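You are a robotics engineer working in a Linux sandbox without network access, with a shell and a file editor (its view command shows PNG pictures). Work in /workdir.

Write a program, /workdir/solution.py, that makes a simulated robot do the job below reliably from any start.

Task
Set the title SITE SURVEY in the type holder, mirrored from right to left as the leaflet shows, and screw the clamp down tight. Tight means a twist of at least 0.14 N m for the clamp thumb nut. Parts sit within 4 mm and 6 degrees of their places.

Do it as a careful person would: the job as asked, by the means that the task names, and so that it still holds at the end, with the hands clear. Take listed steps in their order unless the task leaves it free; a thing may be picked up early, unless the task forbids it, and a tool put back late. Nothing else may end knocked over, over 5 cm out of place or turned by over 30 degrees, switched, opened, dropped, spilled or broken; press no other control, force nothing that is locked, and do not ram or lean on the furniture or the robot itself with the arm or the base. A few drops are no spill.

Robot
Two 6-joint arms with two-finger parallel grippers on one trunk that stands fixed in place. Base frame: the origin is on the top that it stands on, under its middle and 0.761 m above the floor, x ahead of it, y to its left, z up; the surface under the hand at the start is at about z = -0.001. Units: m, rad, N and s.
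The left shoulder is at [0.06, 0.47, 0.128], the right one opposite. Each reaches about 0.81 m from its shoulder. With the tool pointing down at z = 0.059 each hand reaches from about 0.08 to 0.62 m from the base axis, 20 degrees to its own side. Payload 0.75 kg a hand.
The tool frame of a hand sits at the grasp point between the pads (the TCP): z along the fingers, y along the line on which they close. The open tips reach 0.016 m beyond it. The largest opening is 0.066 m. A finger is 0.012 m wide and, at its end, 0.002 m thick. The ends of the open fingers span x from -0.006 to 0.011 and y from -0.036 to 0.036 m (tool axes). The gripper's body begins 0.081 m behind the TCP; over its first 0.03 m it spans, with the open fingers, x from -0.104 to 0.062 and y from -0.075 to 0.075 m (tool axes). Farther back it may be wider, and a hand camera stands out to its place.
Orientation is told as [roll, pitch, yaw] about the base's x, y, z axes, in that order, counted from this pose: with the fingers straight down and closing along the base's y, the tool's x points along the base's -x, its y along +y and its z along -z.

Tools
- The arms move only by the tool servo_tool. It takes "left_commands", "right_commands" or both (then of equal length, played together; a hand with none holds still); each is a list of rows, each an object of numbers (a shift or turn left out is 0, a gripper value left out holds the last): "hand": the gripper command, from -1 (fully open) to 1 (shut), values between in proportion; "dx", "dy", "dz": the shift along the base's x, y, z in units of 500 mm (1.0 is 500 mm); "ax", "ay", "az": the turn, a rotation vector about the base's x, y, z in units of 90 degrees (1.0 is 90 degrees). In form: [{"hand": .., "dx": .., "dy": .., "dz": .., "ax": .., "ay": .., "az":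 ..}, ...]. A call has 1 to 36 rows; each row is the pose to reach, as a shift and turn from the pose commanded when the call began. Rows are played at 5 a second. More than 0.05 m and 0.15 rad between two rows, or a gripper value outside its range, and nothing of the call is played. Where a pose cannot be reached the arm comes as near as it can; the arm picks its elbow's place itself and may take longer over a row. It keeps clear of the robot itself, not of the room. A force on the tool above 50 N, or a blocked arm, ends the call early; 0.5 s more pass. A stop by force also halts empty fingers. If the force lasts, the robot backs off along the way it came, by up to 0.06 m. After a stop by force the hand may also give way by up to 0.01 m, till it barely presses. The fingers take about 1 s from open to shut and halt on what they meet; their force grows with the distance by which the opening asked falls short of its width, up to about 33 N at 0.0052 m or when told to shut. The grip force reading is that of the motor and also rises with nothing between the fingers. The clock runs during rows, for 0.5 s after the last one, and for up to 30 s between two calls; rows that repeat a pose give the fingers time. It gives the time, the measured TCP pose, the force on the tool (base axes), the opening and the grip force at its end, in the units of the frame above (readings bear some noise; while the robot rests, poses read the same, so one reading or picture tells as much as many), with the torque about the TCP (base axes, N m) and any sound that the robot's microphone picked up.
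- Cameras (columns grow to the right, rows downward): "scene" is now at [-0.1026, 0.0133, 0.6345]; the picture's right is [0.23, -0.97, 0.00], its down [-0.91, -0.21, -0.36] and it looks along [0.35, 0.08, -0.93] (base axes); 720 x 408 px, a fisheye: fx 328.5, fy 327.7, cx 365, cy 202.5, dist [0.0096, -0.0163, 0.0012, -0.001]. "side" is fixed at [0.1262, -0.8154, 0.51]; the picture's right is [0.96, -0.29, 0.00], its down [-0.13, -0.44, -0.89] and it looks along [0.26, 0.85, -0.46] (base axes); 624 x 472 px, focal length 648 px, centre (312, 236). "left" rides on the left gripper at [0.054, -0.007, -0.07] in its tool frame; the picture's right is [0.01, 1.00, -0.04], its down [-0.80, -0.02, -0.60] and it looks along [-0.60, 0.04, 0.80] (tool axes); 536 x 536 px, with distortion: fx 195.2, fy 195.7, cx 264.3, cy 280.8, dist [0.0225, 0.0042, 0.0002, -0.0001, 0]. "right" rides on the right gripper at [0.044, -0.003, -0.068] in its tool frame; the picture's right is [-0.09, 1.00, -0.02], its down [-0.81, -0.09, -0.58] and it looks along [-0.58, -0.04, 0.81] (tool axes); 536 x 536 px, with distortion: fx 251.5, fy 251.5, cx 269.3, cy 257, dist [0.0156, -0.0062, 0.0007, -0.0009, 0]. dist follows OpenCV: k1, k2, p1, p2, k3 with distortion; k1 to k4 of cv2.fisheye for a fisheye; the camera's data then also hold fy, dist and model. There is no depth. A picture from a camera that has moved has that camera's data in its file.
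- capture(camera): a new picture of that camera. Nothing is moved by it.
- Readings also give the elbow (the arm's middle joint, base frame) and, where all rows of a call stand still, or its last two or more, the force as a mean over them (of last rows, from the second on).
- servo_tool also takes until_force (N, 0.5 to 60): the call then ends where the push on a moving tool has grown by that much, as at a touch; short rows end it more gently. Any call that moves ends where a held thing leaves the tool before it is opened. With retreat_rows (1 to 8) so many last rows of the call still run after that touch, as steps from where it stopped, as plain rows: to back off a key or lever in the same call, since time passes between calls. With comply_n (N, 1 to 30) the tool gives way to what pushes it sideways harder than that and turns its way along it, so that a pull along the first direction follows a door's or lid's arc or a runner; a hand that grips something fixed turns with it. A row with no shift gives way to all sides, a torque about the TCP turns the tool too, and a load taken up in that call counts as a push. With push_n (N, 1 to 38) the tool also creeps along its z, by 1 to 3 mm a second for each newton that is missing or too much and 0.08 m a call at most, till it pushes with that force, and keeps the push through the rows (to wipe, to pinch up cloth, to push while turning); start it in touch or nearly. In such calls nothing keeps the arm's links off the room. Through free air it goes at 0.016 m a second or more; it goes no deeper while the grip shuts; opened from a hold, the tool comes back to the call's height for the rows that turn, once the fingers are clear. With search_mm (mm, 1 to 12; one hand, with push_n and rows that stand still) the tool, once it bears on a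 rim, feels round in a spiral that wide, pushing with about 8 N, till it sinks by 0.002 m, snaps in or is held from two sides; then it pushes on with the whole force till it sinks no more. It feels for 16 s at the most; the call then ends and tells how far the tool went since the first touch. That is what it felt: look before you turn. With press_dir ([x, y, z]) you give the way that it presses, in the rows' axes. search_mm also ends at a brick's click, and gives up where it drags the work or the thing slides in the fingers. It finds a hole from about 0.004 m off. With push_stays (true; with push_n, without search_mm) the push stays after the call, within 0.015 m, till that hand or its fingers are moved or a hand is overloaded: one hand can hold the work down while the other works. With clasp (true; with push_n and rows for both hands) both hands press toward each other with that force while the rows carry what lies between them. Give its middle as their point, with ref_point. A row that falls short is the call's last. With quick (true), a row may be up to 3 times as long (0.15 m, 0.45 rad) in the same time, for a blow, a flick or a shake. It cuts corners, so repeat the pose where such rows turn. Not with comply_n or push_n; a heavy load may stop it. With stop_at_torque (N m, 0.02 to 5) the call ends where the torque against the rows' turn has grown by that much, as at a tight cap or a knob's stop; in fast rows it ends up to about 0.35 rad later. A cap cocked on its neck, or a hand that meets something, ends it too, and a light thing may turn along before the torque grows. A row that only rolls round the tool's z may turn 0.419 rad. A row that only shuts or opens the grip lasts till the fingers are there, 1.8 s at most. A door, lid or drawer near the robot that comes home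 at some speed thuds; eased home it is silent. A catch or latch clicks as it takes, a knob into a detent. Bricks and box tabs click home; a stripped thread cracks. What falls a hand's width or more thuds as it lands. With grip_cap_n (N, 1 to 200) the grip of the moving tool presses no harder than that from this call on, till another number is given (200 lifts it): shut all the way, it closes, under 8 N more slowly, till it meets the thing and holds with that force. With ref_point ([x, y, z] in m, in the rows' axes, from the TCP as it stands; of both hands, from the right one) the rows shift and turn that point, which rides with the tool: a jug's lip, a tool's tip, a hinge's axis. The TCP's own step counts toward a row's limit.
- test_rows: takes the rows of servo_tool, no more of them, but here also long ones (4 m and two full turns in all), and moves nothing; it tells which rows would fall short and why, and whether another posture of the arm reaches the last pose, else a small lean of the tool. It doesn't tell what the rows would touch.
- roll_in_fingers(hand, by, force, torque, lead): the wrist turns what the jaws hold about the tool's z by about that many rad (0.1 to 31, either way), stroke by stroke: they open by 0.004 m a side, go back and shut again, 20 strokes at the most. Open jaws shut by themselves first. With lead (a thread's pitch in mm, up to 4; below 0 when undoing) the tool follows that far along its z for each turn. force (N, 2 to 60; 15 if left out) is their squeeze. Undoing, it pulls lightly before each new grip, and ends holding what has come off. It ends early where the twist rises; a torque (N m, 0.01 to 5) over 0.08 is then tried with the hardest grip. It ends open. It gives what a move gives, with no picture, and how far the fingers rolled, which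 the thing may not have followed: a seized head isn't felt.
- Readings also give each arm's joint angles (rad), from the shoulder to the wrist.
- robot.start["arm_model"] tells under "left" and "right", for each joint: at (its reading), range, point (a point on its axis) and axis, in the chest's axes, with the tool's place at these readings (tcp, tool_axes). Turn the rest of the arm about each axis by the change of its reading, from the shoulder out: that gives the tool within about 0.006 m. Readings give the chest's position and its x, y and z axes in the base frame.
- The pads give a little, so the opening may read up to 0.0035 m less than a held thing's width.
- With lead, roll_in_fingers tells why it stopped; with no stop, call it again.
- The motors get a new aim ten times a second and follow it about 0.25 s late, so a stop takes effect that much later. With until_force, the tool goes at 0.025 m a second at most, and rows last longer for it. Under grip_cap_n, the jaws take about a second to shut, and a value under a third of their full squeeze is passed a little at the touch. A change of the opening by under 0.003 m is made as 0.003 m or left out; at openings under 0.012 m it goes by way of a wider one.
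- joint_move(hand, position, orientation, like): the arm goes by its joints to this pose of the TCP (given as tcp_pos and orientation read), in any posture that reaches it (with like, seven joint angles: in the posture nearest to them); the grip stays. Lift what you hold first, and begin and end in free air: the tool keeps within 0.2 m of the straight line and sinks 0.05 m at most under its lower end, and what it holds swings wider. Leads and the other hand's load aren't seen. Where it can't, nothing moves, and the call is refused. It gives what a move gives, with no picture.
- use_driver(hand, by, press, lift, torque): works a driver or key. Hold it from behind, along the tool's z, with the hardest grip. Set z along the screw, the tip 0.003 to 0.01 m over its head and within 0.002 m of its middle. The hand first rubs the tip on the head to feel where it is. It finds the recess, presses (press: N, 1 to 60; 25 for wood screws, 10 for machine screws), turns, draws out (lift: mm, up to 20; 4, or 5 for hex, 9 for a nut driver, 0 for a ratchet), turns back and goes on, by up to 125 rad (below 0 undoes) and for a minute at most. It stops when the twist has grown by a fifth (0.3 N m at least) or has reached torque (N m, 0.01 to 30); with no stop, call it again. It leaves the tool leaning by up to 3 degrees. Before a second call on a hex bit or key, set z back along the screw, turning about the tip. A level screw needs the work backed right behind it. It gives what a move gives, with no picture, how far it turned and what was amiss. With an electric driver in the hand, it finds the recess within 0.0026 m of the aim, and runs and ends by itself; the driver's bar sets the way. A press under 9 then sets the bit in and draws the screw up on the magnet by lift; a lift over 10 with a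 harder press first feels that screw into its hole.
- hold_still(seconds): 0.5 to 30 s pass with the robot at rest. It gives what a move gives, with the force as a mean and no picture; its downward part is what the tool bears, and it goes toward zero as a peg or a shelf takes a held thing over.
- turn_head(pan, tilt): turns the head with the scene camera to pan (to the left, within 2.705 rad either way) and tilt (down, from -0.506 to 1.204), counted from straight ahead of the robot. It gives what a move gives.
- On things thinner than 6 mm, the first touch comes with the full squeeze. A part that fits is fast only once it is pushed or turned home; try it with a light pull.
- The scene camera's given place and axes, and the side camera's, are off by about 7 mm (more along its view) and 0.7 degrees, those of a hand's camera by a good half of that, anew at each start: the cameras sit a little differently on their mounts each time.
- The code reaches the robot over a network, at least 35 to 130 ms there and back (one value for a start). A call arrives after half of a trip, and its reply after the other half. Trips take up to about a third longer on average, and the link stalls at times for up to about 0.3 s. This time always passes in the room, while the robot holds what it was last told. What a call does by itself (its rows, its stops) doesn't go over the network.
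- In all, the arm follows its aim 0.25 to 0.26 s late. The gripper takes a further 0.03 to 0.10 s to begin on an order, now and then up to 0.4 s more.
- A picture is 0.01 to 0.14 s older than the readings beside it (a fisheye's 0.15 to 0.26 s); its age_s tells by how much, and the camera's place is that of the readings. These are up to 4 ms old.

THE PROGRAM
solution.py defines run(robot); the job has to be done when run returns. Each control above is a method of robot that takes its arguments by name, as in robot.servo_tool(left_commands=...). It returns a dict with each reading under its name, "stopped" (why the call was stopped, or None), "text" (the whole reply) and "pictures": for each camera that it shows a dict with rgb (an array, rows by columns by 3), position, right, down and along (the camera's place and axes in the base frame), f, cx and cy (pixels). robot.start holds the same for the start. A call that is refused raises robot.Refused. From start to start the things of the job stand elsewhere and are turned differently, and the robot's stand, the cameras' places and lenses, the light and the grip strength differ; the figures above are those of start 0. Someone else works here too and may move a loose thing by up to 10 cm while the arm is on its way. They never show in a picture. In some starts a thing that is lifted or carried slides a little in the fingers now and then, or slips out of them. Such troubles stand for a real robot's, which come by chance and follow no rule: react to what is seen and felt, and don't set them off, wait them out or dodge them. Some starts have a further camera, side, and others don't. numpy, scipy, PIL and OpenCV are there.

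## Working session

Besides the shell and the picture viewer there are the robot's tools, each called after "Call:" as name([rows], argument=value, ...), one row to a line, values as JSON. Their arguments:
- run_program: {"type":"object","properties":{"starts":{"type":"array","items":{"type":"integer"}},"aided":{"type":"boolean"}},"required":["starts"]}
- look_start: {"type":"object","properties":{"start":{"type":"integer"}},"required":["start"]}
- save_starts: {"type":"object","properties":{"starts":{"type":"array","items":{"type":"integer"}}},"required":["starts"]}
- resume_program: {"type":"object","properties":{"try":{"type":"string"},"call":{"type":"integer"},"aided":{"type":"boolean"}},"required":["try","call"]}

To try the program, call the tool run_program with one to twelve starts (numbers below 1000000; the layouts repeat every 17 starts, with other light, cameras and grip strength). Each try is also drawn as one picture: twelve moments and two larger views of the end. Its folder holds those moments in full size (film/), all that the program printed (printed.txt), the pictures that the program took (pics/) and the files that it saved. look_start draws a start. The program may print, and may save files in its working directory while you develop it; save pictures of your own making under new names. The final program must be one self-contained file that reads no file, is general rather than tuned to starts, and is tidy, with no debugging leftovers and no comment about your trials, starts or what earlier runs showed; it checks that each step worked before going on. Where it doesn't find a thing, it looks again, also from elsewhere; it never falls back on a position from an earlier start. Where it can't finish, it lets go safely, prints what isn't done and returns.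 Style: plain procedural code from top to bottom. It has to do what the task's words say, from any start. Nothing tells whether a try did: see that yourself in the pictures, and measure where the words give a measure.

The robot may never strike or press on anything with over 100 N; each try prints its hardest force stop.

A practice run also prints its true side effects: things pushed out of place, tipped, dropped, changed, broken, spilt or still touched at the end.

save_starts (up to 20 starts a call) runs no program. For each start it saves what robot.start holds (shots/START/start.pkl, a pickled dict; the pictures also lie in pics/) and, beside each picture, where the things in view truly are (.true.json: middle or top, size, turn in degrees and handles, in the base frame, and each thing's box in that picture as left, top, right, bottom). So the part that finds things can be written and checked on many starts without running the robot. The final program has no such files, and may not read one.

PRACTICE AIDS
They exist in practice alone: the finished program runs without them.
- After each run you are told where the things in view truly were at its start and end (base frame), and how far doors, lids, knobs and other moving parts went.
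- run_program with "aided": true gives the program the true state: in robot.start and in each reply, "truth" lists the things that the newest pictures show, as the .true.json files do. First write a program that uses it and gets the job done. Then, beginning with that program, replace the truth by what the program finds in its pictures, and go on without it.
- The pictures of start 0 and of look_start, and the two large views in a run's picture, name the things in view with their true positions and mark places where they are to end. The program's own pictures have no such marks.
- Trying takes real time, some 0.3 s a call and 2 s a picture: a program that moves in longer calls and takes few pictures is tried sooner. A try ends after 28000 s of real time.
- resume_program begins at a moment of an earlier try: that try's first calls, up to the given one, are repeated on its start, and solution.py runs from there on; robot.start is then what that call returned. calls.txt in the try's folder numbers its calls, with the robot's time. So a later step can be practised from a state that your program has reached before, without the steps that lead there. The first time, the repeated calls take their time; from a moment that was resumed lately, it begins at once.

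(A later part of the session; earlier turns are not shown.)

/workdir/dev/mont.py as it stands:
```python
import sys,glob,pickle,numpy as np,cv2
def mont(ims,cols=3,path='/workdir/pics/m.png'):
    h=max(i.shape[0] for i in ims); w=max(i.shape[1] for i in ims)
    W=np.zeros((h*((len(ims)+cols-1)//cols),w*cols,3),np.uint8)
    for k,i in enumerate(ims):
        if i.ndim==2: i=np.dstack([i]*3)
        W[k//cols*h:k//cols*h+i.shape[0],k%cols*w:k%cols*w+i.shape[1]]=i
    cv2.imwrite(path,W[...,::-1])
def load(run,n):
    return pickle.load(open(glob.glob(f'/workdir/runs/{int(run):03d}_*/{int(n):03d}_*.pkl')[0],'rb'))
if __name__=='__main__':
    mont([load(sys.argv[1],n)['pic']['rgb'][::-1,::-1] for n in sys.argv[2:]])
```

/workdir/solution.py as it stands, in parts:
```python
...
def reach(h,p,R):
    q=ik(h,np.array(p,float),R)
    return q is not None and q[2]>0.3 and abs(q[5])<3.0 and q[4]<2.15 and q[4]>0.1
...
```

```bash
mkdir -p /workdir/src; cd /workdir/src; cat > a_geom.py <<'E'
"""Sets the title SITE SURVEY in the type holder and screws the clamp down.

Lengths are millimetres and poses are 4 x 4 matrices. The work is laid out in the frame of the
mat: x away from the robot, y to its left, z up, scaled so that a grid square is 20 wide. The
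grid tells where a hand camera truly is, and each picture refines the calibration of its arm.
"""
import cv2
import numpy as np
from scipy.spatial.transform import Rotation

# The robot.
SHOULDER = np.array([60.0, 470.0, 128.0])
UPPER_ARM, FOREARM, HAND, CRANK = np.hypot(60, 300), 300.0, 200.0, np.arctan2(60, 300)
JOINT_LOW = np.array([-1.0, -1.3, 0.42, -1.5, 0.35, -2.95])
JOINT_HIGH = np.array([2.0, 1.15, 2.8, 1.5, 2.13, 2.95])
TOOL_DOWN = np.diag([-1.0, 1.0, -1.0])
FULL_GAP = 66.0

# The mat.
PITCH = 20.0
MAT_X, MAT_Y, MAT_THICKNESS = (-170.0, 170.0), (-400.0, 400.0), 6.0
EX, EY, EZ = np.eye(3)


class Failure(Exception):
    """A step could not be done."""


# ---------------------------------------------------------------- geometry

def turn(vector):
    return cv2.Rodrigues(np.asarray(vector, float))[0]


def turn_vector(matrix):
    return Rotation.from_matrix(matrix[:3, :3]).as_rotvec()


def pose(position=(0, 0, 0), axes=np.eye(3)):
    result = np.eye(4)
    result[:3, :3], result[:3, 3] = axes, position
    return result


def inverse(frame):
    return pose(-frame[:3, :3].T @ frame[:3, 3], frame[:3, :3].T)


def apply(frame, points):
    return np.asarray(points, float) @ frame[:3, :3].T + frame[:3, 3]


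def unit(vectors):
    return vectors / (np.linalg.norm(vectors, axis=-1, keepdims=True) + 1e-12)


def yaw_of(frame):
    return np.arctan2(frame[1, 0], frame[0, 0])


def tilt_of(frame):
    return np.arccos(np.clip(frame[2, 2], -1, 1))


# ---------------------------------------------------------------- arm model

def shoulder_of(arm):
    return SHOULDER * [1, arm['side'], 1]


def forward(arm, q):
    """Tool pose in the base frame at the joint angles q."""
    way = -arm['side'] * EZ
    swing = turn(q[0] * way)
    fore = swing @ turn((q[1] + q[2]) * EY)
    wrist = shoulder_of(arm) + UPPER_ARM * swing @ turn((q[1] + CRANK) * EY)[:, 2] + FOREARM * fore[:, 2]
    axes = fore @ turn(q[3] * way) @ turn(q[4] * EY) @ turn(q[5] * way)
    return pose(wrist + HAND * axes[:, 2], axes)


def backward(arm, tool):
    """Joint angles for a tool pose in the base frame; the elbow is straight if it is too far."""
    wrist = tool[:3, 3] - HAND * tool[:3, 2] - shoulder_of(arm)
    bend = np.arccos(np.clip((wrist @ wrist - UPPER_ARM ** 2 - FOREARM ** 2) / (2 * UPPER_ARM * FOREARM), -1, 1))
    swing = np.arctan2(wrist[1], wrist[0])
    upper = (np.arctan2(np.hypot(wrist[0], wrist[1]), wrist[2])
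             - np.arctan2(FOREARM * np.sin(bend), UPPER_ARM + FOREARM * np.cos(bend)))
    rest = (turn(swing * EZ) @ turn((upper + bend) * EY)).T @ tool[:3, :3]
    way = -arm['side']
    return np.array([way * swing, upper - CRANK, bend + CRANK, way * np.arctan2(rest[1, 2], rest[0, 2]),
                     tilt_of(rest), way * np.arctan2(rest[2, 1], -rest[2, 0])])


# A calibration holds the mat's origin, yaw and scale, the joints' offsets and sag, and the
# error of the camera's mount.
ORIGIN, YAW, SCALE, OFFSETS, SAG, MOUNT_SHIFT, MOUNT_TURN = (
    slice(0, 3), 3, 4, slice(5, 11), slice(11, 14), slice(14, 17), slice(17, 20))
CALIBRATION_SPREAD = np.r_[30, 30, 12, 0.06, 0.04, 0.005, 0.01, 0.01, 0.04, 0.07, 0.04,
                           [0.005] * 3, [5] * 3, [0.008] * 3]


def joint_errors(q, cal):
    levers = np.sin([q[1] + CRANK, q[1] + q[2], q[1] + q[2] + q[4]]) * cal[SAG]
    return cal[OFFSETS] + [0, levers[0], levers[1], 0, levers[2], 0]


def base_to_mat(frame, cal):
    axes = turn(-cal[YAW] * EZ)
    return pose(axes @ (frame[:3, 3] - cal[ORIGIN]) / cal[SCALE], axes @ frame[:3, :3])


def tool_pose(arm, q=None):
    """Where the tool truly is on the mat when its joints read q."""
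    q = arm['q'] if q is None else q
    return base_to_mat(forward(arm, q + joint_errors(q, arm['cal'])), arm['cal'])


def mount_of(arm, cal):
    return pose(arm['mount'][:3, 3] + cal[MOUNT_SHIFT], turn(cal[MOUNT_TURN]) @ arm['mount'][:3, :3])


def camera_pose(arm, q, cal):
    return base_to_mat(forward(arm, q + joint_errors(q, cal)) @ mount_of(arm, cal), cal)


def joints_for(arm, tool):
    """The joint readings at which the tool truly has this pose on the mat."""
    cal = arm['cal']
    axes = turn(cal[YAW] * EZ)
    q = backward(arm, pose(cal[ORIGIN] + cal[SCALE] * axes @ tool[:3, 3], axes @ tool[:3, :3]))
    return q - joint_errors(q, cal)


def joint_margin(arm, tool):
    """How far the nearest joint stays from its limit; below zero the pose is out of reach."""
    q = joints_for(arm, tool)
    return min((q - JOINT_LOW).min(), (JOINT_HIGH - q).min())


def within_reach(arm, tool):
    """The tool pose, leaned away from the shoulder as far as the arm's length asks."""
    outward = unit((tool[:3, 3] - base_to_mat(pose(shoulder_of(arm)), arm['cal'])[:3, 3]) * [1, 1, 0])
    for _ in range(40):
        if joints_for(arm, tool)[2] >= JOINT_LOW[2]:
            break
        tool = pose(tool[:3, 3], turn(0.02 * np.cross(outward, EZ)) @ tool[:3, :3])
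    return tool


def refine_calibration(arm, misfit):
    """One step of an iterated Kalman filter; misfit(cal) gives errors in units of their noise."""
    prior, cal = arm['cal'], arm['cal']
    for _ in range(3):
        error = misfit(cal)
        steps = np.diag(CALIBRATION_SPREAD * 1e-3)
        slope = np.array([(misfit(cal + step) - error) / step.sum() for step in steps]).T
        spread = slope @ arm['cal_cov'] @ slope.T + np.eye(len(error))
        gain = arm['cal_cov'] @ slope.T @ np.linalg.inv(spread)
        surprise = error + slope @ (prior - cal)
        cal = prior - gain @ surprise
    if surprise @ np.linalg.solve(spread, surprise) > 25 * len(error):
        return False
    keep = np.eye(len(cal)) - gain @ slope
    arm['cal'], arm['cal_cov'] = cal, keep @ arm['cal_cov'] @ keep.T + gain @ gain.T
    return True


E
cat > b_move.py <<'E'
# ---------------------------------------------------------------- moving

def note(arm, reply):
    """Takes this arm's readings from a reply."""
    name = arm['name']
    axes = Rotation.from_euler('xyz', reply[name + '_orientation']).as_matrix() @ TOOL_DOWN
    arm['q'] = backward(arm, pose(1000 * np.array(reply[name + '_tcp_pos']), axes))
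    arm['gap'] = 1000 * reply[name + '_finger_gap']
    arm['reply'] = reply
    DEBUG_note(arm, reply)
    return reply


def joint_move(arm, q):
    """Moves by the joints, after which the commanded pose is known exactly."""
    tool = forward(arm, q)
    angles = Rotation.from_matrix(tool[:3, :3] @ TOOL_DOWN).as_euler('xyz')
    reply = arm['robot'].joint_move(hand=arm['name'], position=(tool[:3, 3] / 1000).tolist(),
                                    orientation=angles.tolist(), like=np.insert(q, 2, 0).tolist())
    arm['aim'] = q
    note(arm, reply)


def play(arm, aims, gap=None, **options):
    """Plays commanded joint angles as rows. Tells whether all of them were played."""
    for first in range(0, len(aims), 36):
        start, rows = forward(arm, arm['aim']), []
        for q in aims[first:first + 36]:
            tool = forward(arm, q)
            values = np.r_[(tool[:3, 3] - start[:3, 3]) / 500, turn_vector(tool @ inverse(start)) / (np.pi / 2)]
            rows.append(dict(zip(('dx', 'dy', 'dz', 'ax', 'ay', 'az'), values.tolist())))
            if gap is not None:
                rows[-1]['hand'] = float(np.clip(1 - 2 * gap / FULL_GAP, -1, 1))
        reply = arm['robot'].servo_tool(**{arm['name'] + '_commands': rows}, **options)
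        arm['aim'] = q
        note(arm, reply)
        if reply['stopped']:
            return False
    return True


def path(arm, start, goal, speed):
    """Joint angles along a straight line of the tool between two postures, easing in and out."""
    a, b = tool_pose(arm, start), tool_pose(arm, goal)
    swing = np.linalg.norm(a[:3, 2] - b[:3, 2]) + abs(goal[5] - start[5]) + 0.5 * abs(goal[0] - start[0])
    count = int(np.ceil(max(np.linalg.norm(b[:3, 3] - a[:3, 3]) / speed, swing / 0.13, 1)))
    result = [start]
    for share in np.arange(1, count) / count:
        rough = tool_pose(arm, start + share * (goal - start))
        blend = a + share * (b - a)
        axes = turn(np.cross(rough[:3, 2], unit(blend[:3, 2]))) @ rough[:3, :3]
        q = joints_for(arm, within_reach(arm, pose(blend[:3, 3], axes)))
        q[5] = start[5] + share * (goal[5] - start[5])
        result.append(q)
    result.append(goal)
    rows = []
    for before, after in zip(result, result[1:]):
        step = inverse(forward(arm, before)) @ forward(arm, after)
        parts = int(max(np.linalg.norm(step[:3, 3]) / 46, np.linalg.norm(turn_vector(step)) / 0.144)) + 1
        rows += [before + (after - before) * (i + 1) / parts for i in range(parts)]
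    return rows


def go(arm, tool, speed=35, gap=None):
    goal = joints_for(arm, tool)
    rows = path(arm, arm['aim'], goal, speed)
    before = ([arm['aim']] + rows)[-2]
    return play(arm, rows[:-1] + [goal + 0.3 * (before - goal), goal + 0.06 * (before - goal), goal], gap)


E
cat > c_cam.py <<'E'
# ---------------------------------------------------------------- cameras

def lens_of(picture):
    matrix = np.array([[picture['f'], 0, picture['cx']], [0, picture.get('fy', picture['f']), picture['cy']], [0, 0, 1]])
    return matrix, np.array(picture.get('dist', np.zeros(5)), float)


def stated_camera(picture):
    axes = np.array([picture['right'], picture['down'], picture['along']]).T
    return pose(1000 * np.array(picture['position']), Rotation.from_matrix(axes).as_matrix())


def rays_of(view, pixels):
    """Directions, in the camera's axes, in which these pixels look."""
    flat = cv2.undistortPoints(np.asarray(pixels, float).reshape(-1, 1, 2), *view['lens']).reshape(-1, 2)
    return np.c_[flat, np.ones(len(flat))]


def project(view, points, camera=None):
    """Pixels at which points on the mat appear."""
    matrix, (k1, k2, p1, p2, k3) = view['lens']
    local = apply(inverse(view['camera'] if camera is None else camera), points)
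    depth = np.maximum(local[..., 2], 1e-3)
    x, y = np.clip(local[..., 0] / depth, -9, 9), np.clip(local[..., 1] / depth, -9, 9)
    r2 = np.minimum(x * x + y * y, 4.5)
    radial = 1 + r2 * (k1 + r2 * (k2 + r2 * k3))
    u = x * radial + 2 * p1 * x * y + p2 * (r2 + 2 * x * x)
    v = y * radial + 2 * p2 * x * y + p1 * (r2 + 2 * y * y)
    return np.stack([matrix[0, 0] * u + matrix[0, 2], matrix[1, 1] * v + matrix[1, 2]], -1)


def on_level(view, pixels, height):
    """Points at this height over the mat that these pixels show."""
    rays = rays_of(view, pixels) @ view['camera'][:3, :3].T
    eye = view['camera'][:3, 3]
    return eye + rays * ((height - eye[2]) / np.minimum(rays[:, 2:], -1e-3))


def sample(image, pixels):
    """Image values at pixels given in an array of any shape; zero outside the image."""
    flat = pixels.reshape(-1, pixels.shape[-2], 2).astype(np.float32)
    values = cv2.remap(image, flat[..., 0], flat[..., 1], cv2.INTER_LINEAR)
    return values.reshape(pixels.shape[:-1] + image.shape[2:])


def blur(image, sigma):
    return cv2.GaussianBlur(np.asarray(image, np.float32), (0, 0), sigma)


def grow(mask, size):
    return cv2.dilate(mask.astype(np.uint8), np.ones((size, size), np.uint8)) > 0


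def blue_mask(rgb):
    smooth = blur(rgb, 1.5)
    return (smooth[..., 2] - smooth[..., 0] > 0.2 * (smooth[..., 2] + 25)) & (smooth[..., 2] > 40)


def grid_marks(rgb):
    """Pixels on the mat's grid lines, and the lines' directions there."""
    inside = ~grow(~blue_mask(rgb), 11)
    inside[:5] = inside[-5:] = inside[:, :5] = inside[:, -5:] = False
    if inside.sum() < 2000:
        return np.zeros((0, 2)), np.zeros((0, 2))
    grey = np.log(blur(rgb @ [0.4, 0.4, 0.2], 1.6) + 15)
    gx, gy = cv2.Sobel(grey, -1, 1, 0) / 8, cv2.Sobel(grey, -1, 0, 1) / 8
    xx, yy, xy = (cv2.Sobel(grey, -1, *order) / 4 for order in ((2, 0), (0, 2), (1, 1)))
    double = np.arctan2(-2 * xy, yy - xx)
    weight = inside * np.maximum(np.hypot((xx - yy) / 2, xy) - (xx + yy) / 2, 0) ** 2
    across = np.arctan2(blur(weight * np.sin(double), 3), blur(weight * np.cos(double), 3)) / 2
    nx, ny = np.cos(across), np.sin(across)
    ridge = -(xx * nx * nx + 2 * xy * nx * ny + yy * ny * ny)
    offset = (gx * nx + gy * ny) / np.maximum(ridge, 1e-6)
    on = inside & (np.abs(offset) < 0.55) & (ridge > max(0.003, np.percentile(ridge[inside], 85)))
    v, u = np.nonzero(on)
    return np.c_[u + (offset * nx)[on], v + (offset * ny)[on]], np.c_[-ny[on], nx[on]]


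def camera_from_grid(view):
    """The camera's pose from the grid, nearest to the expected one, with its covariance; or None."""
    pixels, along = grid_marks(view['rgb'])
    if len(pixels) < 400:
        return None
    rays = rays_of(view, pixels)
    normals, rays = unit(np.cross(rays, rays_of(view, pixels + along))), unit(rays)
    eye, axes = view['camera'][:3, 3], view['camera'][:3, :3]

    # The directions of the lines give the camera's axes.
    each = np.arange(len(rays))
    for tolerance in (0.25, 0.2, 0.15, 0.1, 0.07, 0.05, 0.05, 0.04, 0.04):
        normal, ray = normals @ axes.T, rays @ axes.T
        sine = np.sqrt(1.001 - ray[:, :2] ** 2)
        way = np.argmin(np.abs(normal[:, :2]) / sine, 1)
        error = (normal[:, :2] / sine)[each, way]
        slope = np.cross(normal, np.eye(3)[way]) / sine[each, way][:, None]
        axes = turn(robust_step(slope, error, tolerance)[0]) @ axes
    good = (np.abs(error) < 0.15) & (ray[:, 2] < -0.3)
    rays, way, each = rays[good], 1 - way[good], np.arange(good.sum())
    if min((way == 0).sum(), (way == 1).sum()) < 100:
        return None

    # Their spacing gives its height, and their phase its place within a square.
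    ray = rays @ axes.T
    run = -ray[each, way] / ray[:, 2]
    heights = eye[2] * np.exp(np.linspace(-0.2, 0.2, 101))
    waves = np.exp(2j * np.pi * np.outer(heights, run) / PITCH) / (1 + run * run) @ np.eye(2)[way]
    best = np.argmax(np.abs(waves).sum(1))
    phase = -np.angle(waves[best]) / (2 * np.pi) * PITCH
    eye = np.r_[phase + PITCH * np.round((eye[:2] - phase) / PITCH), heights[best]]

    for tolerance in (4, 3, 2, 1.5, 1, 1, 0.7, 0.7):
        ray = rays @ axes.T
        run = -ray[each, way] / ray[:, 2]
        pull = -eye[2] / ray[:, 2:] * np.c_[np.eye(2)[way], run]
        pixels_per_mm = view['lens'][0][0, 0] / rays[:, 2] / np.linalg.norm((pull @ axes)[:, :2], axis=1)
        error = ((eye[way] + eye[2] * run + PITCH / 2) % PITCH - PITCH / 2) * pixels_per_mm
        slope = np.c_[np.eye(2)[way], run, np.cross(ray, pull)] * pixels_per_mm[:, None]
        step, cov = robust_step(slope, error, tolerance)
        eye, axes = eye + step[:3], turn(step[3:]) @ axes
    if min(np.mean(np.abs(error[way == k]) < 1) for k in (0, 1)) < 0.6:
        return None
    return pose(eye, axes), cov


def robust_step(slope, error, tolerance, stiffness=1e-6):
    """A Gauss-Newton step that pays little heed to errors beyond the tolerance, and its covariance."""
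    weight = 1 / (1 + (error / tolerance) ** 2) ** 2
    cov = np.linalg.inv(slope.T @ (slope * weight[:, None]) + stiffness * np.eye(slope.shape[1]))
    return -cov @ slope.T @ (weight * error), cov


def look(arm):
    """Takes a picture with the arm's camera, finds where it was taken and learns from that."""
    picture = arm['robot'].capture(camera=arm['name'])['pictures'][arm['name']]
    q = backward(arm, stated_camera(picture) @ inverse(arm['mount']))
    view = {'rgb': np.asarray(picture['rgb'], np.float32), 'lens': lens_of(picture),
            'camera': camera_pose(arm, q, arm['cal']), 'gap': arm['gap'], 'located': False}
    DEBUG_picture(arm, picture, view)
    found = camera_from_grid(view)
    if found:
        seen, cov = found
        whiten = np.linalg.inv(np.linalg.cholesky(2 * cov + np.diag([0.25] * 3 + [0.0012] * 3) ** 2))

        def misfit(cal):
            expected = camera_pose(arm, q, cal)
            return whiten @ np.r_[expected[:3, 3] - seen[:3, 3], turn_vector(expected @ inverse(seen))]

        DEBUG('grid', seen[:3, 3] - view['camera'][:3, 3], np.degrees(turn_vector(seen @ inverse(view['camera']))), np.sqrt(np.diag(cov))[:3])
        view['located'] = refine_calibration(arm, misfit)
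        sharp = view['located'] and np.trace(cov[:3, :3]) < 0.3 ** 2
        view['camera'] = seen if sharp else camera_pose(arm, q, arm['cal'])
    DEBUG_view(arm, view)
    return view


def find_mat(robot):
    """The mat's rough middle and yaw in the base frame, from the head's camera."""
    for pan, tilt in ((0.0, 0.95), (0.25, 1.1), (-0.25, 0.8)):
        robot.turn_head(pan=pan, tilt=tilt)
        robot.hold_still(seconds=0.5)
        picture = robot.capture(camera='scene')['pictures']['scene']
        count, labels, stats, _ = cv2.connectedComponentsWithStats(
            (~grow(~blue_mask(picture['rgb']), 3)).astype(np.uint8))
        camera = stated_camera(picture)
        for label in 1 + np.argsort(-stats[1:, cv2.CC_STAT_AREA])[:3]:
            pixels = np.argwhere(labels == label)[:, None, ::-1].astype(float)
            flat = cv2.fisheye.undistortPoints(np.ascontiguousarray(pixels), *lens_of(picture)).reshape(-1, 2)
            rays = np.c_[flat, np.ones(len(flat))] @ camera[:3, :3].T
            points = camera[:2, 3] - rays[:, :2] * camera[2, 3] / np.minimum(rays[:, 2:], -0.05)
            middle, sides, angle = cv2.minAreaRect(points.astype(np.float32))
            DEBUG('mat', middle, sides, angle)
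            if 600 < max(sides) < 950 and 250 < min(sides) < 420:
                return np.r_[middle, 0], np.radians((angle + 45) % 90 - 45), max(sides) / np.ptp(MAT_Y)
    raise Failure('the mat with the type was not found')


def new_arm(robot, name):
    arm = {'robot': robot, 'name': name, 'side': 1 if name == 'left' else -1,
           'cal': np.zeros(len(CALIBRATION_SPREAD)), 'cal_cov': np.diag(CALIBRATION_SPREAD ** 2)}
    arm['cal'][SCALE] = 1
    note(arm, robot.start)
    picture = robot.start['pictures'].get(name) or robot.capture(camera=name)['pictures'][name]
    arm['mount'] = inverse(forward(arm, arm['q'])) @ stated_camera(picture)
    arm['parked'] = backward(arm, pose([300, 440 * arm['side'], 230], TOOL_DOWN))
    return arm


E
cat > debug.py <<'E'
import pickle, time
np.set_printoptions(precision=2, suppress=True, linewidth=200)
DBG = {'n': 0, 'log': [], 't': 0}
def DEBUG(*a):
    print('[%d %.0f]' % (DBG['n'], DBG['t']), *[round(float(x), 3) if isinstance(x, (float, np.floating)) else x for x in a])
def DEBUG_note(arm, reply):
    DBG['t'] = reply['time']
    DBG['log'].append(dict(name=arm['name'], aim=arm.get('aim'), q=arm['q'], gap=arm['gap'], t=reply['time'], f=reply[arm['name'] + '_contact_force'], tq=reply[arm['name'] + '_torque'], gf=reply[arm['name'] + '_grasp_force']))
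    extra = [l for l in reply['text'].split('\n') if not l.startswith(('time', 'left_', 'right_', 'chest', 'head')) and 'joints allow' not in l]
    if reply['stopped'] or extra: DEBUG('REPLY', reply['stopped'], extra)
def DEBUG_picture(arm, picture, view):
    DBG['n'] += 1
    view['n'] = DBG['n']; view['stated'] = stated_camera(picture)
def DEBUG_view(arm, view):
    v = {k: x for k, x in view.items() if not (isinstance(x, np.ndarray) and x.size > 10000)}
    v['jpg'] = cv2.imencode('.png', view['rgb'].astype(np.uint8))[1].tobytes() if 0 else None
    v['sum'] = int(view['rgb'].astype(np.uint8).sum())
    v['arm'] = {k: x for k, x in arm.items() if k not in ('robot', 'reply', 'other') and not (isinstance(x, np.ndarray) and x.size > 10000)}
    DBG.setdefault('views', []).append(pickle.loads(pickle.dumps(v)))
def DEBUG_end():
    pickle.dump(DBG, open('dbg.pkl', 'wb'))
E
cat > x_collect.py <<'E'
def run(robot):
    try:
        collect(robot)
    finally:
        DEBUG_end()

def collect(robot):
    truth = {}
    class Spy:
        def __getattr__(self, k):
            f = getattr(robot, k)
            if k != 'capture': return f
            def g(**kw):
                r = f(**kw)
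                DBG.setdefault('truth', {})[DBG['n'] + 1] = r.get('truth', [])
                for t in r.get('truth', []):
                    if 'centre' in t: truth[(t['name'], round(t['centre'][0], 2), round(t['centre'][1], 2))] = t
                return r
            return g
    spy = Spy()
    arms = [new_arm(spy, n) for n in ('left', 'right')]
    for arm in arms:
        joint_move(arm, arm['parked'])
    origin, yaw, scale = find_mat(spy)
    rng = np.random.default_rng(1)
    for arm in arms:
        arm['cal'][ORIGIN], arm['cal'][YAW], arm['cal'][SCALE] = origin, yaw, scale
        for x, y in ((-60, 290), (60, 290), (50, 110), (-60, 90), (-180, 100), (-170, 260)):
            go(arm, within_reach(arm, pose([x, y * arm['side'], 130], TOOL_DOWN)))
            look(arm)
        DEBUG('cal', arm['cal'][:5], np.degrees(arm['cal'][5:14]), arm['cal'][14:17])
        for t in list(truth.values()):
            if not any(w in t['name'] for w in ('letter', 'nut', 'spacer', 'bar')): continue
            p = base_to_mat(pose(1000 * np.array(t['centre'])), arm['cal'])[:3, 3]
            if p[1] * arm['side'] < 0: continue
            c = [within_reach(arm, pose(p + [0, 0, 58], turn((np.radians(t['yaw']) - yaw + k * np.pi) * EZ) @ TOOL_DOWN) @ pose([20, 0, 0])) for k in (0, 1)]
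            c = max(c, key=lambda T: -abs(joints_for(arm, T)[5]))
            if joint_margin(arm, c) < -0.01: continue
            go(arm, c, gap=rng.choice([66, 32]))
            look(arm)
        DEBUG('cal', arm['cal'][:5], np.degrees(arm['cal'][5:14]), arm['cal'][14:17])
        go(arm, tool_pose(arm, arm['parked']))
E
cat > ../mk.sh <<'E'
#!/bin/bash
# usage: mk.sh main.py  -> builds a debug solution.py
cd /workdir/src; cat [a-m]_*.py debug.py $@ > ../solution.py; python3 -m py_compile ../solution.py
E
chmod +x ../mk.sh; ../mk.sh x_collect.py
```

```text
(no output)
```

Call:
run_program(starts=[2,3], aided=true)

```text
start 2: the program ran to its end; ended at 91 s after 63 calls; force stops 0; side effects: none; picture: runs/005_start2/film.png
truly, at the start (base frame, m): brass s letter middle [0.253, 0.007, 0.01], turned 5.0 degrees; brass i letter middle [0.416, 0.092, 0.01], turned -137.0 degrees; brass t letter middle [0.51, 0.145, 0.01], turned 89.0 degrees; brass e letter middle [0.4, -0.223, 0.01], turned 21.0 degrees; word spacer middle [0.252, 0.115, 0.008], turned -134.0 degrees; brass s letter middle [0.254, -0.161, 0.01], turned 45.0 degrees; brass u letter middle [0.219, -0.071, 0.007], turned 65.0 degrees; brass r letter middle [0.427, -0.353, 0.01], turned -37.0 degrees; brass v letter middle [0.362, 0.263, 0.01], turned 58.0 degrees; brass e letter middle [0.229, -0.219, 0.01], turned 129.0 degrees; brass y letter middle [0.327, 0.253, 0.01], turned -152.0 degrees; type clamp bar middle [0.289, -0.049, 0.008], turned -91.0 degrees; clamp thumb nut middle [0.333, 0.075, 0.008], turned 121.0 degrees; clamp thumb nut middle [0.318, -0.378, 0.008], turned 75.0 degrees; type holder middle [0.439, -0.051, 0.013], turned -91.0 degrees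; type job board middle [0.393, -0.05, -0.001], turned -91.0 degrees
truly, at the end (base frame, m): brass s letter middle [0.253, 0.007, 0.01], turned 5.0 degrees; brass i letter middle [0.416, 0.092, 0.01], turned -137.0 degrees; brass t letter middle [0.51, 0.145, 0.01], turned 89.0 degrees; brass e letter middle [0.4, -0.223, 0.01], turned 21.0 degrees; word spacer middle [0.321, 0.161, 0.008], turned -136.0 degrees; brass s letter middle [0.254, -0.161, 0.01], turned 45.0 degrees; brass u letter middle [0.219, -0.071, 0.007], turned 65.0 degrees; brass r letter middle [0.427, -0.353, 0.01], turned -37.0 degrees; brass v letter middle [0.362, 0.263, 0.01], turned 58.0 degrees; brass e letter middle [0.229, -0.219, 0.01], turned 129.0 degrees; brass y letter middle [0.327, 0.253, 0.01], turned -152.0 degrees; type clamp bar middle [0.289, -0.049, 0.008], turned -91.0 degrees; clamp thumb nut middle [0.333, 0.075, 0.008], turned 121.0 degrees; clamp thumb nut middle [0.318, -0.378, 0.008], turned 75.0 degrees; brass l letter middle [0.346, -0.312, 0.009], turned -91.0 degrees; summary sheet middle [0.33, -0.605, -0.007], its own corners [[0.222, -0.744, -0.007], [0.438, -0.744, -0.006], [0.437, -0.465, -0.007], [0.221, -0.465, -0.007]], 100% lying open
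truly, parts that move: appendix page stack edge turns from 0 (shut) to 40 (open) degrees: 0 at the start, 0 to 0 on the way, 0 at the end; appendix page stack middle turns from 0 (shut) to 40 (open) degrees: -0 at the start, -0 to -0 on the way, -0 at the end
62744140625, -50.371063232421875) (745.6396484375, 312.10614013671875) 89.237
[1 9] grid [-0.11 -0.2  -3.5 ] [ 1.57 -1.05 -3.8 ] [0.12 0.11 0.06]
[2 11] grid [-2.75  2.14  0.07] [-0.08 -0.06  0.01] [0.16 0.1  0.05]
[3 13] grid [ 1.58 -0.34 -0.68] [ 0.07 -0.01  0.06] [0.14 0.07 0.05]
[4 15] grid [ 0.14 -0.76 -0.63] [ 0.05 -0.04  0.  ] [0.11 0.07 0.03]
[5 17] grid [ 0.12 -0.33 -1.38] [ 0.16 -0.02  0.06] [0.3  0.27 0.32]
[6 19] grid [13.32  3.2  -6.12] [-0.72 -2.31 -0.28] [0.54 0.48 0.6 ]
[6 19] cal [395.23 -50.05  -3.21  -0.     0.95] [-0.    0.1   0.08 -2.03  0.41 -2.34  0.02  0.03  0.01] [ 2.89 -1.08  0.65]
[7 22] grid [-0.31  0.54 -0.43] [-0.07  0.12 -0.02] [0.15 0.18 0.13]
[8 28] grid [ 3.4  -5.68  0.27] [ 0.09 -0.24  0.01] [0.05 0.05 0.02]
[9 30] grid [ 0.12 -0.11  0.58] [ 0.01 -0.05  0.02] [0.06 0.07 0.05]
[10 33] grid [ 0.18 -0.07 -0.44] [0.03 0.06 0.05] [0.11 0.08 0.03]
[11 35] grid [-0.51  0.09  0.64] [ 0.04 -0.01  0.08] [0.07 0.06 0.05]
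[12 41] grid [ 0.39 -0.07  0.3 ] [-0.01 -0.03  0.04] [0.07 0.08 0.05]
[13 44] grid [ 0.27 -0.17 -0.37] [ 0.04 -0.03  0.05] [0.06 0.07 0.03]
[13 44] cal [396.83 -45.    -3.2   -0.     0.96] [ 0.02  0.03  0.28 -2.13  0.23 -2.43  0.03 -0.06 -0.  ] [1.29 4.07 0.38]
[14 50] grid [-1.67 -8.8  -4.68] [ 1.63 -0.09 -2.44] [0.18 0.12 0.06]
[15 52] grid [-3.31  1.57  0.05] [-0.1  -0.06 -0.04] [0.17 0.11 0.04]
[16 54] grid [0.77 0.14 0.49] [-0.02  0.07 -0.  ] [0.15 0.08 0.05]
[17 56] grid [0.51 0.11 0.32] [-0.03  0.04 -0.05] [0.15 0.08 0.04]
[18 58] grid [-1.08  0.18 -0.11] [ 0.01 -0.31 -0.  ] [0.32 0.31 0.22]
[19 60] grid [20.06 -0.1  -0.18] [ 0.04  0.02 -0.09] [0.38 0.28 0.26]
[19 60] cal [393.96 -31.26   1.64  -0.01   0.95] [ 0.01 -0.24 -0.08  1.28 -0.65  1.54  0.08  0.01 -0.01] [-0.92 -1.56 -0.42]
[20 63] grid [-1.58 -0.86 -0.29] [0.01 0.03 0.04] [0.06 0.06 0.02]
[21 65] grid [ 0.57 -0.72  0.84] [0.15 0.1  0.03] [0.11 0.16 0.12]
[22 66] grid [ 0.32 19.7   0.9 ] [0.13 0.16 0.1 ] [0.16 0.33 0.2 ]
[23 72] grid [-0.78  0.09 -0.26] [-0.01  0.03  0.01] [0.07 0.08 0.03]
[24 77] grid [-0.05 -0.13  0.22] [ 0.08 -0.17 -0.02] [0.14 0.08 0.05]
[25 80] grid [-0.18 -0.3   0.3 ] [ 0.05 -0.07  0.1 ] [0.17 0.09 0.06]
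[26 83] grid [ 0.5  -0.16 -0.26] [0.02 0.08 0.06] [0.15 0.15 0.13]
[27 84] grid [-0.21  0.07 -0.32] [0.02 0.01 0.  ] [0.06 0.07 0.03]
[28 87] grid [-0.11  0.1  -0.36] [-0.05 -0.01  0.01] [0.05 0.07 0.03]
[28 87] cal [392.26 -27.67   0.77  -0.01   0.96] [ 0.03 -0.2   0.2   1.28 -0.86  1.52  0.05 -0.1  -0.01] [ 0.82  1.93 -0.63]

start 3: the program crashed; ended at 76 s after 58 calls; force stops 0; side effects: none; picture: runs/005_start3/film.png
truly, at the start (base frame, m): brass s letter middle [0.202, -0.015, 0.011], turned -175.0 degrees; brass i letter middle [0.306, 0.242, 0.017], turned -41.0 degrees; brass t letter middle [0.352, 0.156, 0.017], turned -77.0 degrees; brass e letter middle [0.316, 0.18, 0.017], turned -54.0 degrees; word spacer middle [0.503, 0.254, 0.014], turned -131.0 degrees; brass s letter middle [0.476, -0.095, 0.017], turned -5.0 degrees; brass u letter middle [0.269, 0.308, 0.017], turned -174.0 degrees; brass r letter middle [0.19, -0.19, 0.011], turned 95.0 degrees; brass v letter middle [0.433, -0.116, 0.017], turned 176.0 degrees; brass e letter middle [0.47, -0.312, 0.017], turned 6.0 degrees; brass y letter middle [0.208, 0.135, 0.01], turned -72.0 degrees; type clamp bar middle [0.295, 0.043, 0.015], turned 78.0 degrees; clamp thumb nut middle [0.373, 0.355, 0.015], turned 128.0 degrees; clamp thumb nut middle [0.34, -0.099, 0.015], turned -91.0 degrees; type holder middle [0.439, 0.028, 0.019], turned -93.0 degrees; type job board middle [0.392, 0.03, 0.005], turned -93.0 degrees
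truly, at the end (base frame, m): brass s letter middle [0.202, -0.015, 0.011], turned -175.0 degrees; brass i letter middle [0.306, 0.242, 0.017], turned -41.0 degrees; brass t letter middle [0.352, 0.156, 0.017], turned -77.0 degrees; brass e letter middle [0.316, 0.18, 0.017], turned -54.0 degrees; word spacer middle [0.503, 0.254, 0.014], turned -131.0 degrees; brass s letter middle [0.476, -0.095, 0.017], turned -5.0 degrees; brass u letter middle [0.269, 0.308, 0.017], turned -174.0 degrees; brass r letter middle [0.19, -0.19, 0.011], turned 95.0 degrees; brass v letter middle [0.433, -0.116, 0.017], turned 176.0 degrees; brass e letter middle [0.47, -0.312, 0.017], turned 6.0 degrees; brass y letter middle [0.208, 0.135, 0.01], turned -72.0 degrees; type clamp bar middle [0.295, 0.043, 0.015], turned 78.0 degrees; clamp thumb nut middle [0.373, 0.355, 0.015], turned 128.0 degrees; clamp thumb nut middle [0.34, -0.099, 0.015], turned -91.0 degrees; brass l letter middle [0.332, -0.235, 0.017], turned -93.0 degrees; brass a letter middle [0.475, -0.136, 0.016], turned -93.0 degrees
truly, parts that move: appendix page stack edge turns from 0 (shut) to 40 (open) degrees: 0 at the start, 0 to 0 on the way, 0 at the end; appendix page stack middle turns from 0 (shut) to 40 (open) degrees: -0 at the start, -0 to -0 on the way, -0 at the end
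57 0.38 0.11] [-0.01  0.13 -0.02] [0.13 0.14 0.12]
[6 18] grid [-0.14  0.07  0.44] [-0.02 -0.02 -0.  ] [0.13 0.2  0.14]
[6 18] cal [392.06  53.78   2.05  -0.05   0.97] [-0.04 -0.08  0.32 -1.07  0.13 -2.94  0.02  0.03  0.01] [ 3.33 -1.94  0.49]
[7 20] grid [-0.7  -0.57  0.03] [-0.11  0.01  0.  ] [0.06 0.09 0.06]
[8 22] grid [-0.17 -0.33 -0.15] [-0.03 -0.02 -0.  ] [0.05 0.05 0.02]
[9 24] grid [ 0.25 -0.51 -0.19] [ 0.05  0.07 -0.01] [0.06 0.07 0.04]
[10 29] grid [-0.28 -0.25 -0.06] [ 0.08  0.03 -0.05] [0.05 0.04 0.02]
[11 31] grid [ 0.32 -0.21  0.41] [-0.    0.11 -0.02] [0.06 0.09 0.08]
[12 36] grid [-0.26 -0.24 -0.02] [-0.01 -0.06  0.05] [0.16 0.15 0.15]
[13 38] grid [-0.29 -0.1   0.25] [ 0.1   0.   -0.01] [0.06 0.06 0.06]
[13 38] cal [393.73  52.99   1.75  -0.05   0.97] [-0.06 -0.03  0.24 -1.03  0.21 -2.97  0.02  0.04  0.01] [ 1.77 -2.63  0.83]
[14 44] grid [ 1.41  6.83 -8.36] [ 1.43 -0.28  1.33] [0.08 0.09 0.04]
[15 45] grid [ 0.85 15.39 -0.27] [-0.03 -0.04 -0.06] [0.11 0.1  0.04]
[16 48] grid [ 7.06 -2.5   0.4 ] [ 0.11  0.16 -0.12] [0.12 0.06 0.04]
[17 50] grid [ 5.32 -1.17  0.66] [ 0.03  0.18 -0.03] [0.08 0.06 0.03]
[18 52] grid [-0.9  -0.03  0.61] [-0.19 -0.   -0.02] [0.15 0.14 0.11]
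[19 54] grid [-0.78 -0.53  1.41] [-0.24  0.    0.04] [0.14 0.21 0.15]
[19 54] cal [408.3   33.79  -2.58  -0.19   1.  ] [-0.04 -0.66  2.58  0.79 -3.78  5.87  0.21  0.42  0.04] [19.23  9.26 -3.96]
[20 56] grid [ 1.73  9.63 -1.37] [-0.03  0.04  0.  ] [0.15 0.21 0.28]
[21 59] grid [ 0.71  2.26 -1.37] [ 0.12  0.01 -0.03] [0.07 0.05 0.03]
[22 63] grid [ 8.16 -2.82 -1.78] [-0.3   0.38  0.07] [0.08 0.08 0.09]
[23 68] grid [-2.17  8.7  -1.35] [ 0.07 -0.08 -0.01] [0.06 0.05 0.03]
[24 70] grid [-2.58 -0.05 -2.16] [-0.01 -0.16  0.04] [0.07 0.07 0.04]
[25 73] grid [-0.62  4.02 -1.37] [ 0.23 -0.09  0.01] [0.08 0.04 0.03]
[26 76] grid [ 1.67 -3.64 -1.65] [0.09 0.04 0.03] [0.04 0.04 0.02]
Traceback (most recent call last):
  File "solution.py", line 448, in run
    collect(robot)
    ~~~~~~~^^^^^^^
  File "solution.py", line 481, in collect
    c = [within_reach(arm, pose(p + [0, 0, 58], turn((np.radians(t['yaw']) - yaw + k * np.pi) * EZ) @ TOOL_DOWN) @ pose([20, 0, 0])) for k in (0, 1)]
                                                                 ~^^^^^^^
KeyError: 'yaw'
```

```bash
cd /workdir; ls runs; df -h . | tail -1
```

```text
002_start0
004_start1
005_start2
005_start3
/dev/vda        252G  1.6G   80G   2% /
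```

```bash
cd /workdir/dev; cat > dbg.py <<'E'
import sys,glob,pickle,numpy as np,cv2,time
from mont import mont
src=''.join(open(f).read() for f in sorted(glob.glob('/workdir/src/[a-m]_*.py')))+open('/workdir/src/debug.py').read()
open('/tmp/lib_all.py','w').write(src)
exec(compile(src,'/tmp/lib_all.py','exec'))
class Run:
    def __init__(s,run,start):
        s.dir=glob.glob(f'/workdir/runs/{int(run):03d}_start{start}')[0]
        s.D=pickle.load(open(s.dir+'/dbg.pkl','rb'))
        s.files=[f for f in sorted(glob.glob(s.dir+'/pics/*.png'),key=lambda f:int(f.split('/')[-1].split('_')[0])) if ('left' in f or 'right' in f) and '/000_' not in f]
        s.views={v['n']:v for v in s.D.get('views',[])}
        s.n0=min(s.views) if s.views else 1
    def rgb(s,n): return np.ascontiguousarray(cv2.imread(s.files[n-s.n0])[...,::-1])
    def view(s,n):
        v=dict(s.views[n]); v['rgb']=s.rgb(n).astype(np.float32); return v
if __name__=='__main__':
    r=Run(sys.argv[1],sys.argv[2]); z=float(sys.argv[3])
    ims=[cv2.resize(r.rgb(int(n)),None,fx=z,fy=z,interpolation=cv2.INTER_AREA) for n in sys.argv[4:]]
    for i,n in zip(ims,sys.argv[4:]): cv2.putText(i,n,(5,20),0,0.6,(255,0,0),2)
    mont(ims,max(1,int(3/z)))
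E
python3 dbg.py 5 2 0.6 1 2 3 4 5 6 7 8 9 10; cat > t8.py <<'E'
from dbg import *
np.set_printoptions(precision=1)
for s in (2,3):
  r=Run(5,s)
  for h in ('left','right'):
    L=[l for l in r.D['log'] if l['name']==h and l['aim'] is not None]
    A=np.array([l['aim'] for l in L]); Q=np.array([l['q'] for l in L]); E=(A-Q)[1:]*1000; D=np.diff(A,axis=0)
    print(s,h,(A-Q)[0]*1000)
    for j in range(6): print('  ',j,E[D[:,j]>0.04,j],E[D[:,j]<-0.04,j])
E
python3 t8.py
```

```text
2 left [ -5.7 -13.7  -0.6  -0.1  -1.8  -5.7]
   0 [4.8 3.1 6.2 5.7 2.8 4.4 4.6 5.8] [-7.1 -8.8 -4.9 -5.4 -8.2 -3. ]
   1 [ -0.7  -6.4   0.3  -9.1 -11.7  -9.6 -10. ] [-37.1 -28.2 -17.  -26.5 -19.7 -20.5 -14. ]
   2 [  1.8  -7.1  -5.2  -1.5  -6.8  -4.3 -17.5] [-20.  -21.6 -38.7 -20.4 -14.  -21.4 -14.5]
   3 [] []
   4 [ 4.4 11.9  4.6  2.1  4.9 -0.2  2.5] [-2.  -3.7  6.5  2.2  3.3]
   5 [6.  2.9 6.3 1.4 3.7 8.6 0.6 4.1] [-5.2 -7.1 -2.4 -3.7 -5.7 -5.9]
2 right [ -5.8 -15.7   0.4  -0.2  -1.8  -3.8]
   0 [ 5.8 12.   7.8  9.2  9.8  3.5  8.9  5.3  5.2  6.5] [ -4.7  -7.3  -5.5  -6.3  -3.4 -11.4]
   1 [-1.7 -5.2 -8.8 -3.9 -5.9 -7.2 -0.4 -7.3] [-25.6 -24.5 -18.3 -28.7  -4.2 -16.7 -14.1 -19.7]
   2 [ -9.5 -11.3  -0.8  -2.    3.6 -18.4   1.2  -4.1  -2. ] [-20.  -15.8 -21.  -13.8 -17.3 -21.4 -16.9]
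   3 [] []
   4 [ 3.8  0.1 -2.9  1.1 -2.2  3.5] [ 0.6  5.9 -2.4  3.1  2.3 -2.4 -0.4 -5.3  4.1]
   5 [ 2.8 14.2  2.5  6.4  7.4  7.4  3.7  0.6] [ 0.9 -0.8 -5.  -8.3 -0.5  2.8 -5.4]
3 left [ -8.3 -15.7  -1.    2.7  -0.8  -6.2]
   0 [7.4 4.7 4.1 7.2 2.9 7.9 6.7 1.7 7.1] [ -9.8 -10.6  -7.8  -7.   -4.4]
   1 [ -4.5  -7.5  -5.1  -3.6  -6.5 -10.2  -2.1] [-30.4 -24.2 -18.7 -23.5 -25.8  -6.7 -18.6]
   2 [ -1.8  -1.1  -0.5  -8.    5.4 -16.3] [-14.7 -23.3 -16.2 -16.8 -14.3 -17.1 -16.5]
   3 [] []
   4 [-2.2  5.4  2.5 -0.4  2.4] [-1.7 -4.2 -1.9  0.5  6.5  1.8]
   5 [ 6.8  2.  -1.6  4.7  3.3  6.4  5.6] [-10.2  -8.5 -14.9  -5.5  -9.1  -4.1  -2.8]
3 right [ -6.6 -15.8   1.4  -0.4  -3.7  -6.6]
   0 [9.7 6.8 5.9 5.4 8.2 4.2 6.2] [-8.4 -5.9 -8.8 -6.1 -5.3 -7.3]
   1 [ -6.4  -7.1 -10.8  -6.   -2.6  -9.9 -10.7] [-33.8 -27.2 -20.4 -17.6 -28.4 -36.3]
   2 [ 0.5 -9.1 -4.1 -3.9 -6.2  3.2] [-12.6 -18.5 -14.7 -18.2 -30.3 -18.3 -17.7]
   3 [] []
   4 [ 3.8 -0.5  9.2  1.   5.1] [-3.6 -3.2  5.3  1.3  3.2  5.3  1.3]
   5 [14.3 13.1  5.6  3.9  7.5] [ -6.   -4.1  -8.7 -10.8  -5.7  -5.5 -11.1]
```

View /workdir/pics/m.png

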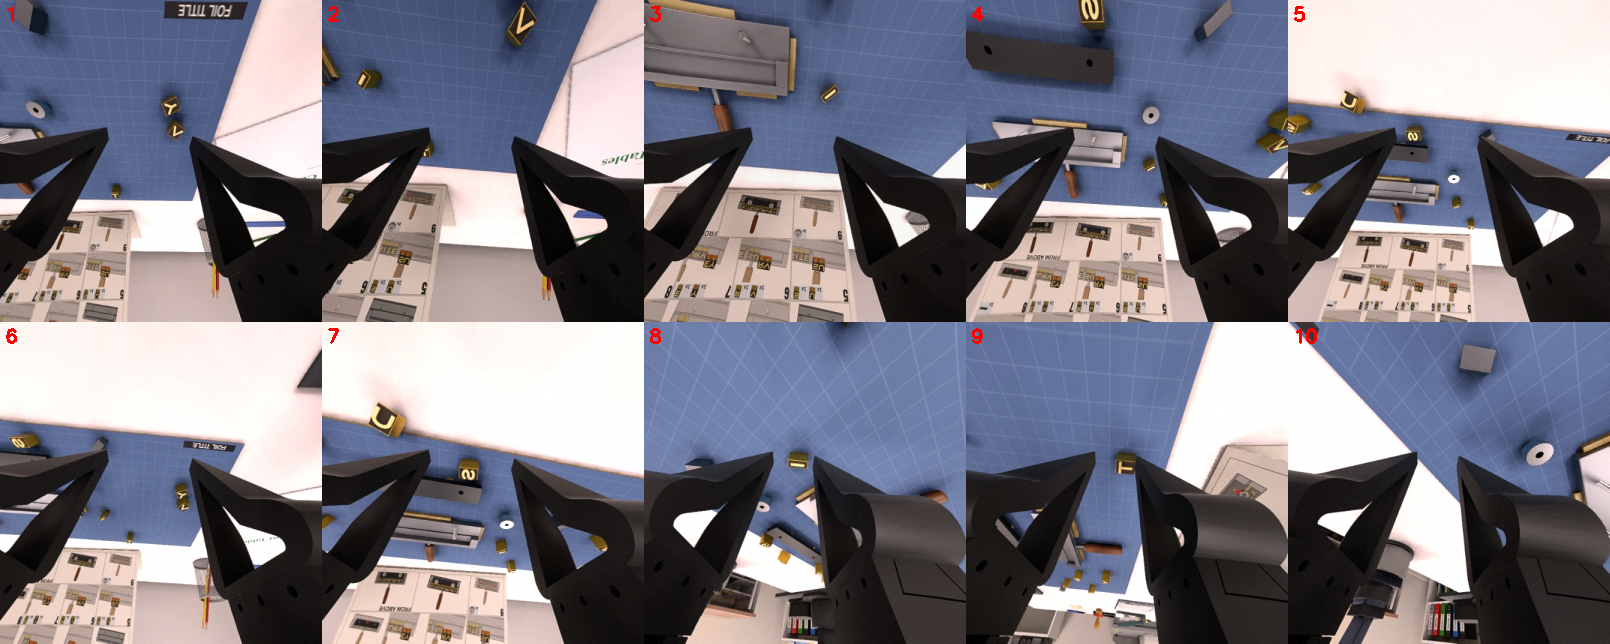

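```bash
cd /workdir/src; cat > x_fric.py <<'E'
def run(robot):
    arm = new_arm(robot, 'left'); other = new_arm(robot, 'right')
    joint_move(other, other['parked'])
    q0 = backward(arm, pose([370, 60, 80], turn(-1.57 * EZ) @ turn(-0.15 * EY) @ TOOL_DOWN))
    joint_move(arm, q0)
    for k in list(range(1, 36)) + list(range(34, -20, -1)):
        play(arm, [q0 + k * 0.001 * np.array([1, -1, 1, 1, 1, 1])])
    rng = np.random.default_rng(0)
    amp = np.array([14, 16, -16, 10, 6, 14]) * 0.001
    for i in range(20):
        q = q0 + rng.normal(0, 0.01, 6)
        if i < 10:
            rows = [q + amp * (-1) ** (k // 2) * (1 - (k // 2) / 8) for k in range(12)] + [q]
        else:
            rows = [q + 1.5 * amp * (-1) ** k * (1 - k / 14) for k in range(12)] + [q]
        play(arm, rows)
    for i in range(10):
        q = q0 + rng.normal(0, 0.03, 6)
        a = arm['aim']
        play(arm, [a + (q - a) * s for s in (0.3, 0.6, 0.85, 1)])
        play(arm, [q])
    DEBUG_end()
E
../mk.sh x_fric.py
```

```text
(no output)
```

Call:
run_program(starts=[4])

```text
start 4: the program ran to its end; ended at 156 s after 131 calls; force stops 0; side effects: none; picture: runs/006_start4/film.png
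truly, at the start (base frame, m): brass s letter middle [0.242, -0.059, 0.007], turned -88.0 degrees; brass i letter middle [0.411, 0.062, 0.007], turned 36.0 degrees; brass t letter middle [0.258, 0.051, 0.007], turned -46.0 degrees; brass e letter middle [0.201, -0.001, 0.001], turned -167.0 degrees; word spacer middle [0.457, 0.123, 0.005], turned -143.0 degrees; brass s letter middle [0.31, -0.251, 0.007], turned 20.0 degrees; brass u letter middle [0.192, -0.138, 0.001], turned -78.0 degrees; brass r letter middle [0.28, -0.152, 0.007], turned 174.0 degrees; brass v letter middle [0.396, 0.274, 0.007], turned 100.0 degrees; brass e letter middle [0.335, -0.398, 0.007], turned 174.0 degrees; brass y letter middle [0.316, 0.226, 0.007], turned 32.0 degrees; type clamp bar middle [0.281, -0.055, 0.005], turned 89.0 degrees; clamp thumb nut middle [0.494, 0.195, 0.005], turned -127.0 degrees; clamp thumb nut middle [0.315, -0.152, 0.005], turned 128.0 degrees; type holder middle [0.426, -0.057, 0.009], turned -91.0 degrees; type job board middle [0.381, -0.056, -0.004], turned -91.0 degrees
truly, at the end (base frame, m): brass s letter middle [0.242, -0.059, 0.007], turned -88.0 degrees; brass i letter middle [0.411, 0.062, 0.007], turned 36.0 degrees; brass t letter middle [0.258, 0.051, 0.007], turned -46.0 degrees; brass e letter middle [0.201, -0.001, 0.001], turned -167.0 degrees; word spacer middle [0.457, 0.123, 0.005], turned -143.0 degrees; brass s letter middle [0.31, -0.251, 0.007], turned 20.0 degrees; brass u letter middle [0.192, -0.138, 0.001], turned -78.0 degrees; brass r letter middle [0.28, -0.152, 0.007], turned 174.0 degrees; brass v letter middle [0.396, 0.274, 0.007], turned 100.0 degrees; brass e letter middle [0.335, -0.398, 0.007], turned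 174.0 degrees; brass y letter middle [0.316, 0.226, 0.007], turned 32.0 degrees; type clamp bar middle [0.281, -0.055, 0.005], turned 89.0 degrees; clamp thumb nut middle [0.494, 0.195, 0.005], turned -127.0 degrees; clamp thumb nut middle [0.315, -0.152, 0.005], turned 128.0 degrees; type holder middle [0.426, -0.057, 0.009], turned -91.0 degrees; type job board middle [0.381, -0.056, -0.004], turned -91.0 degrees
```

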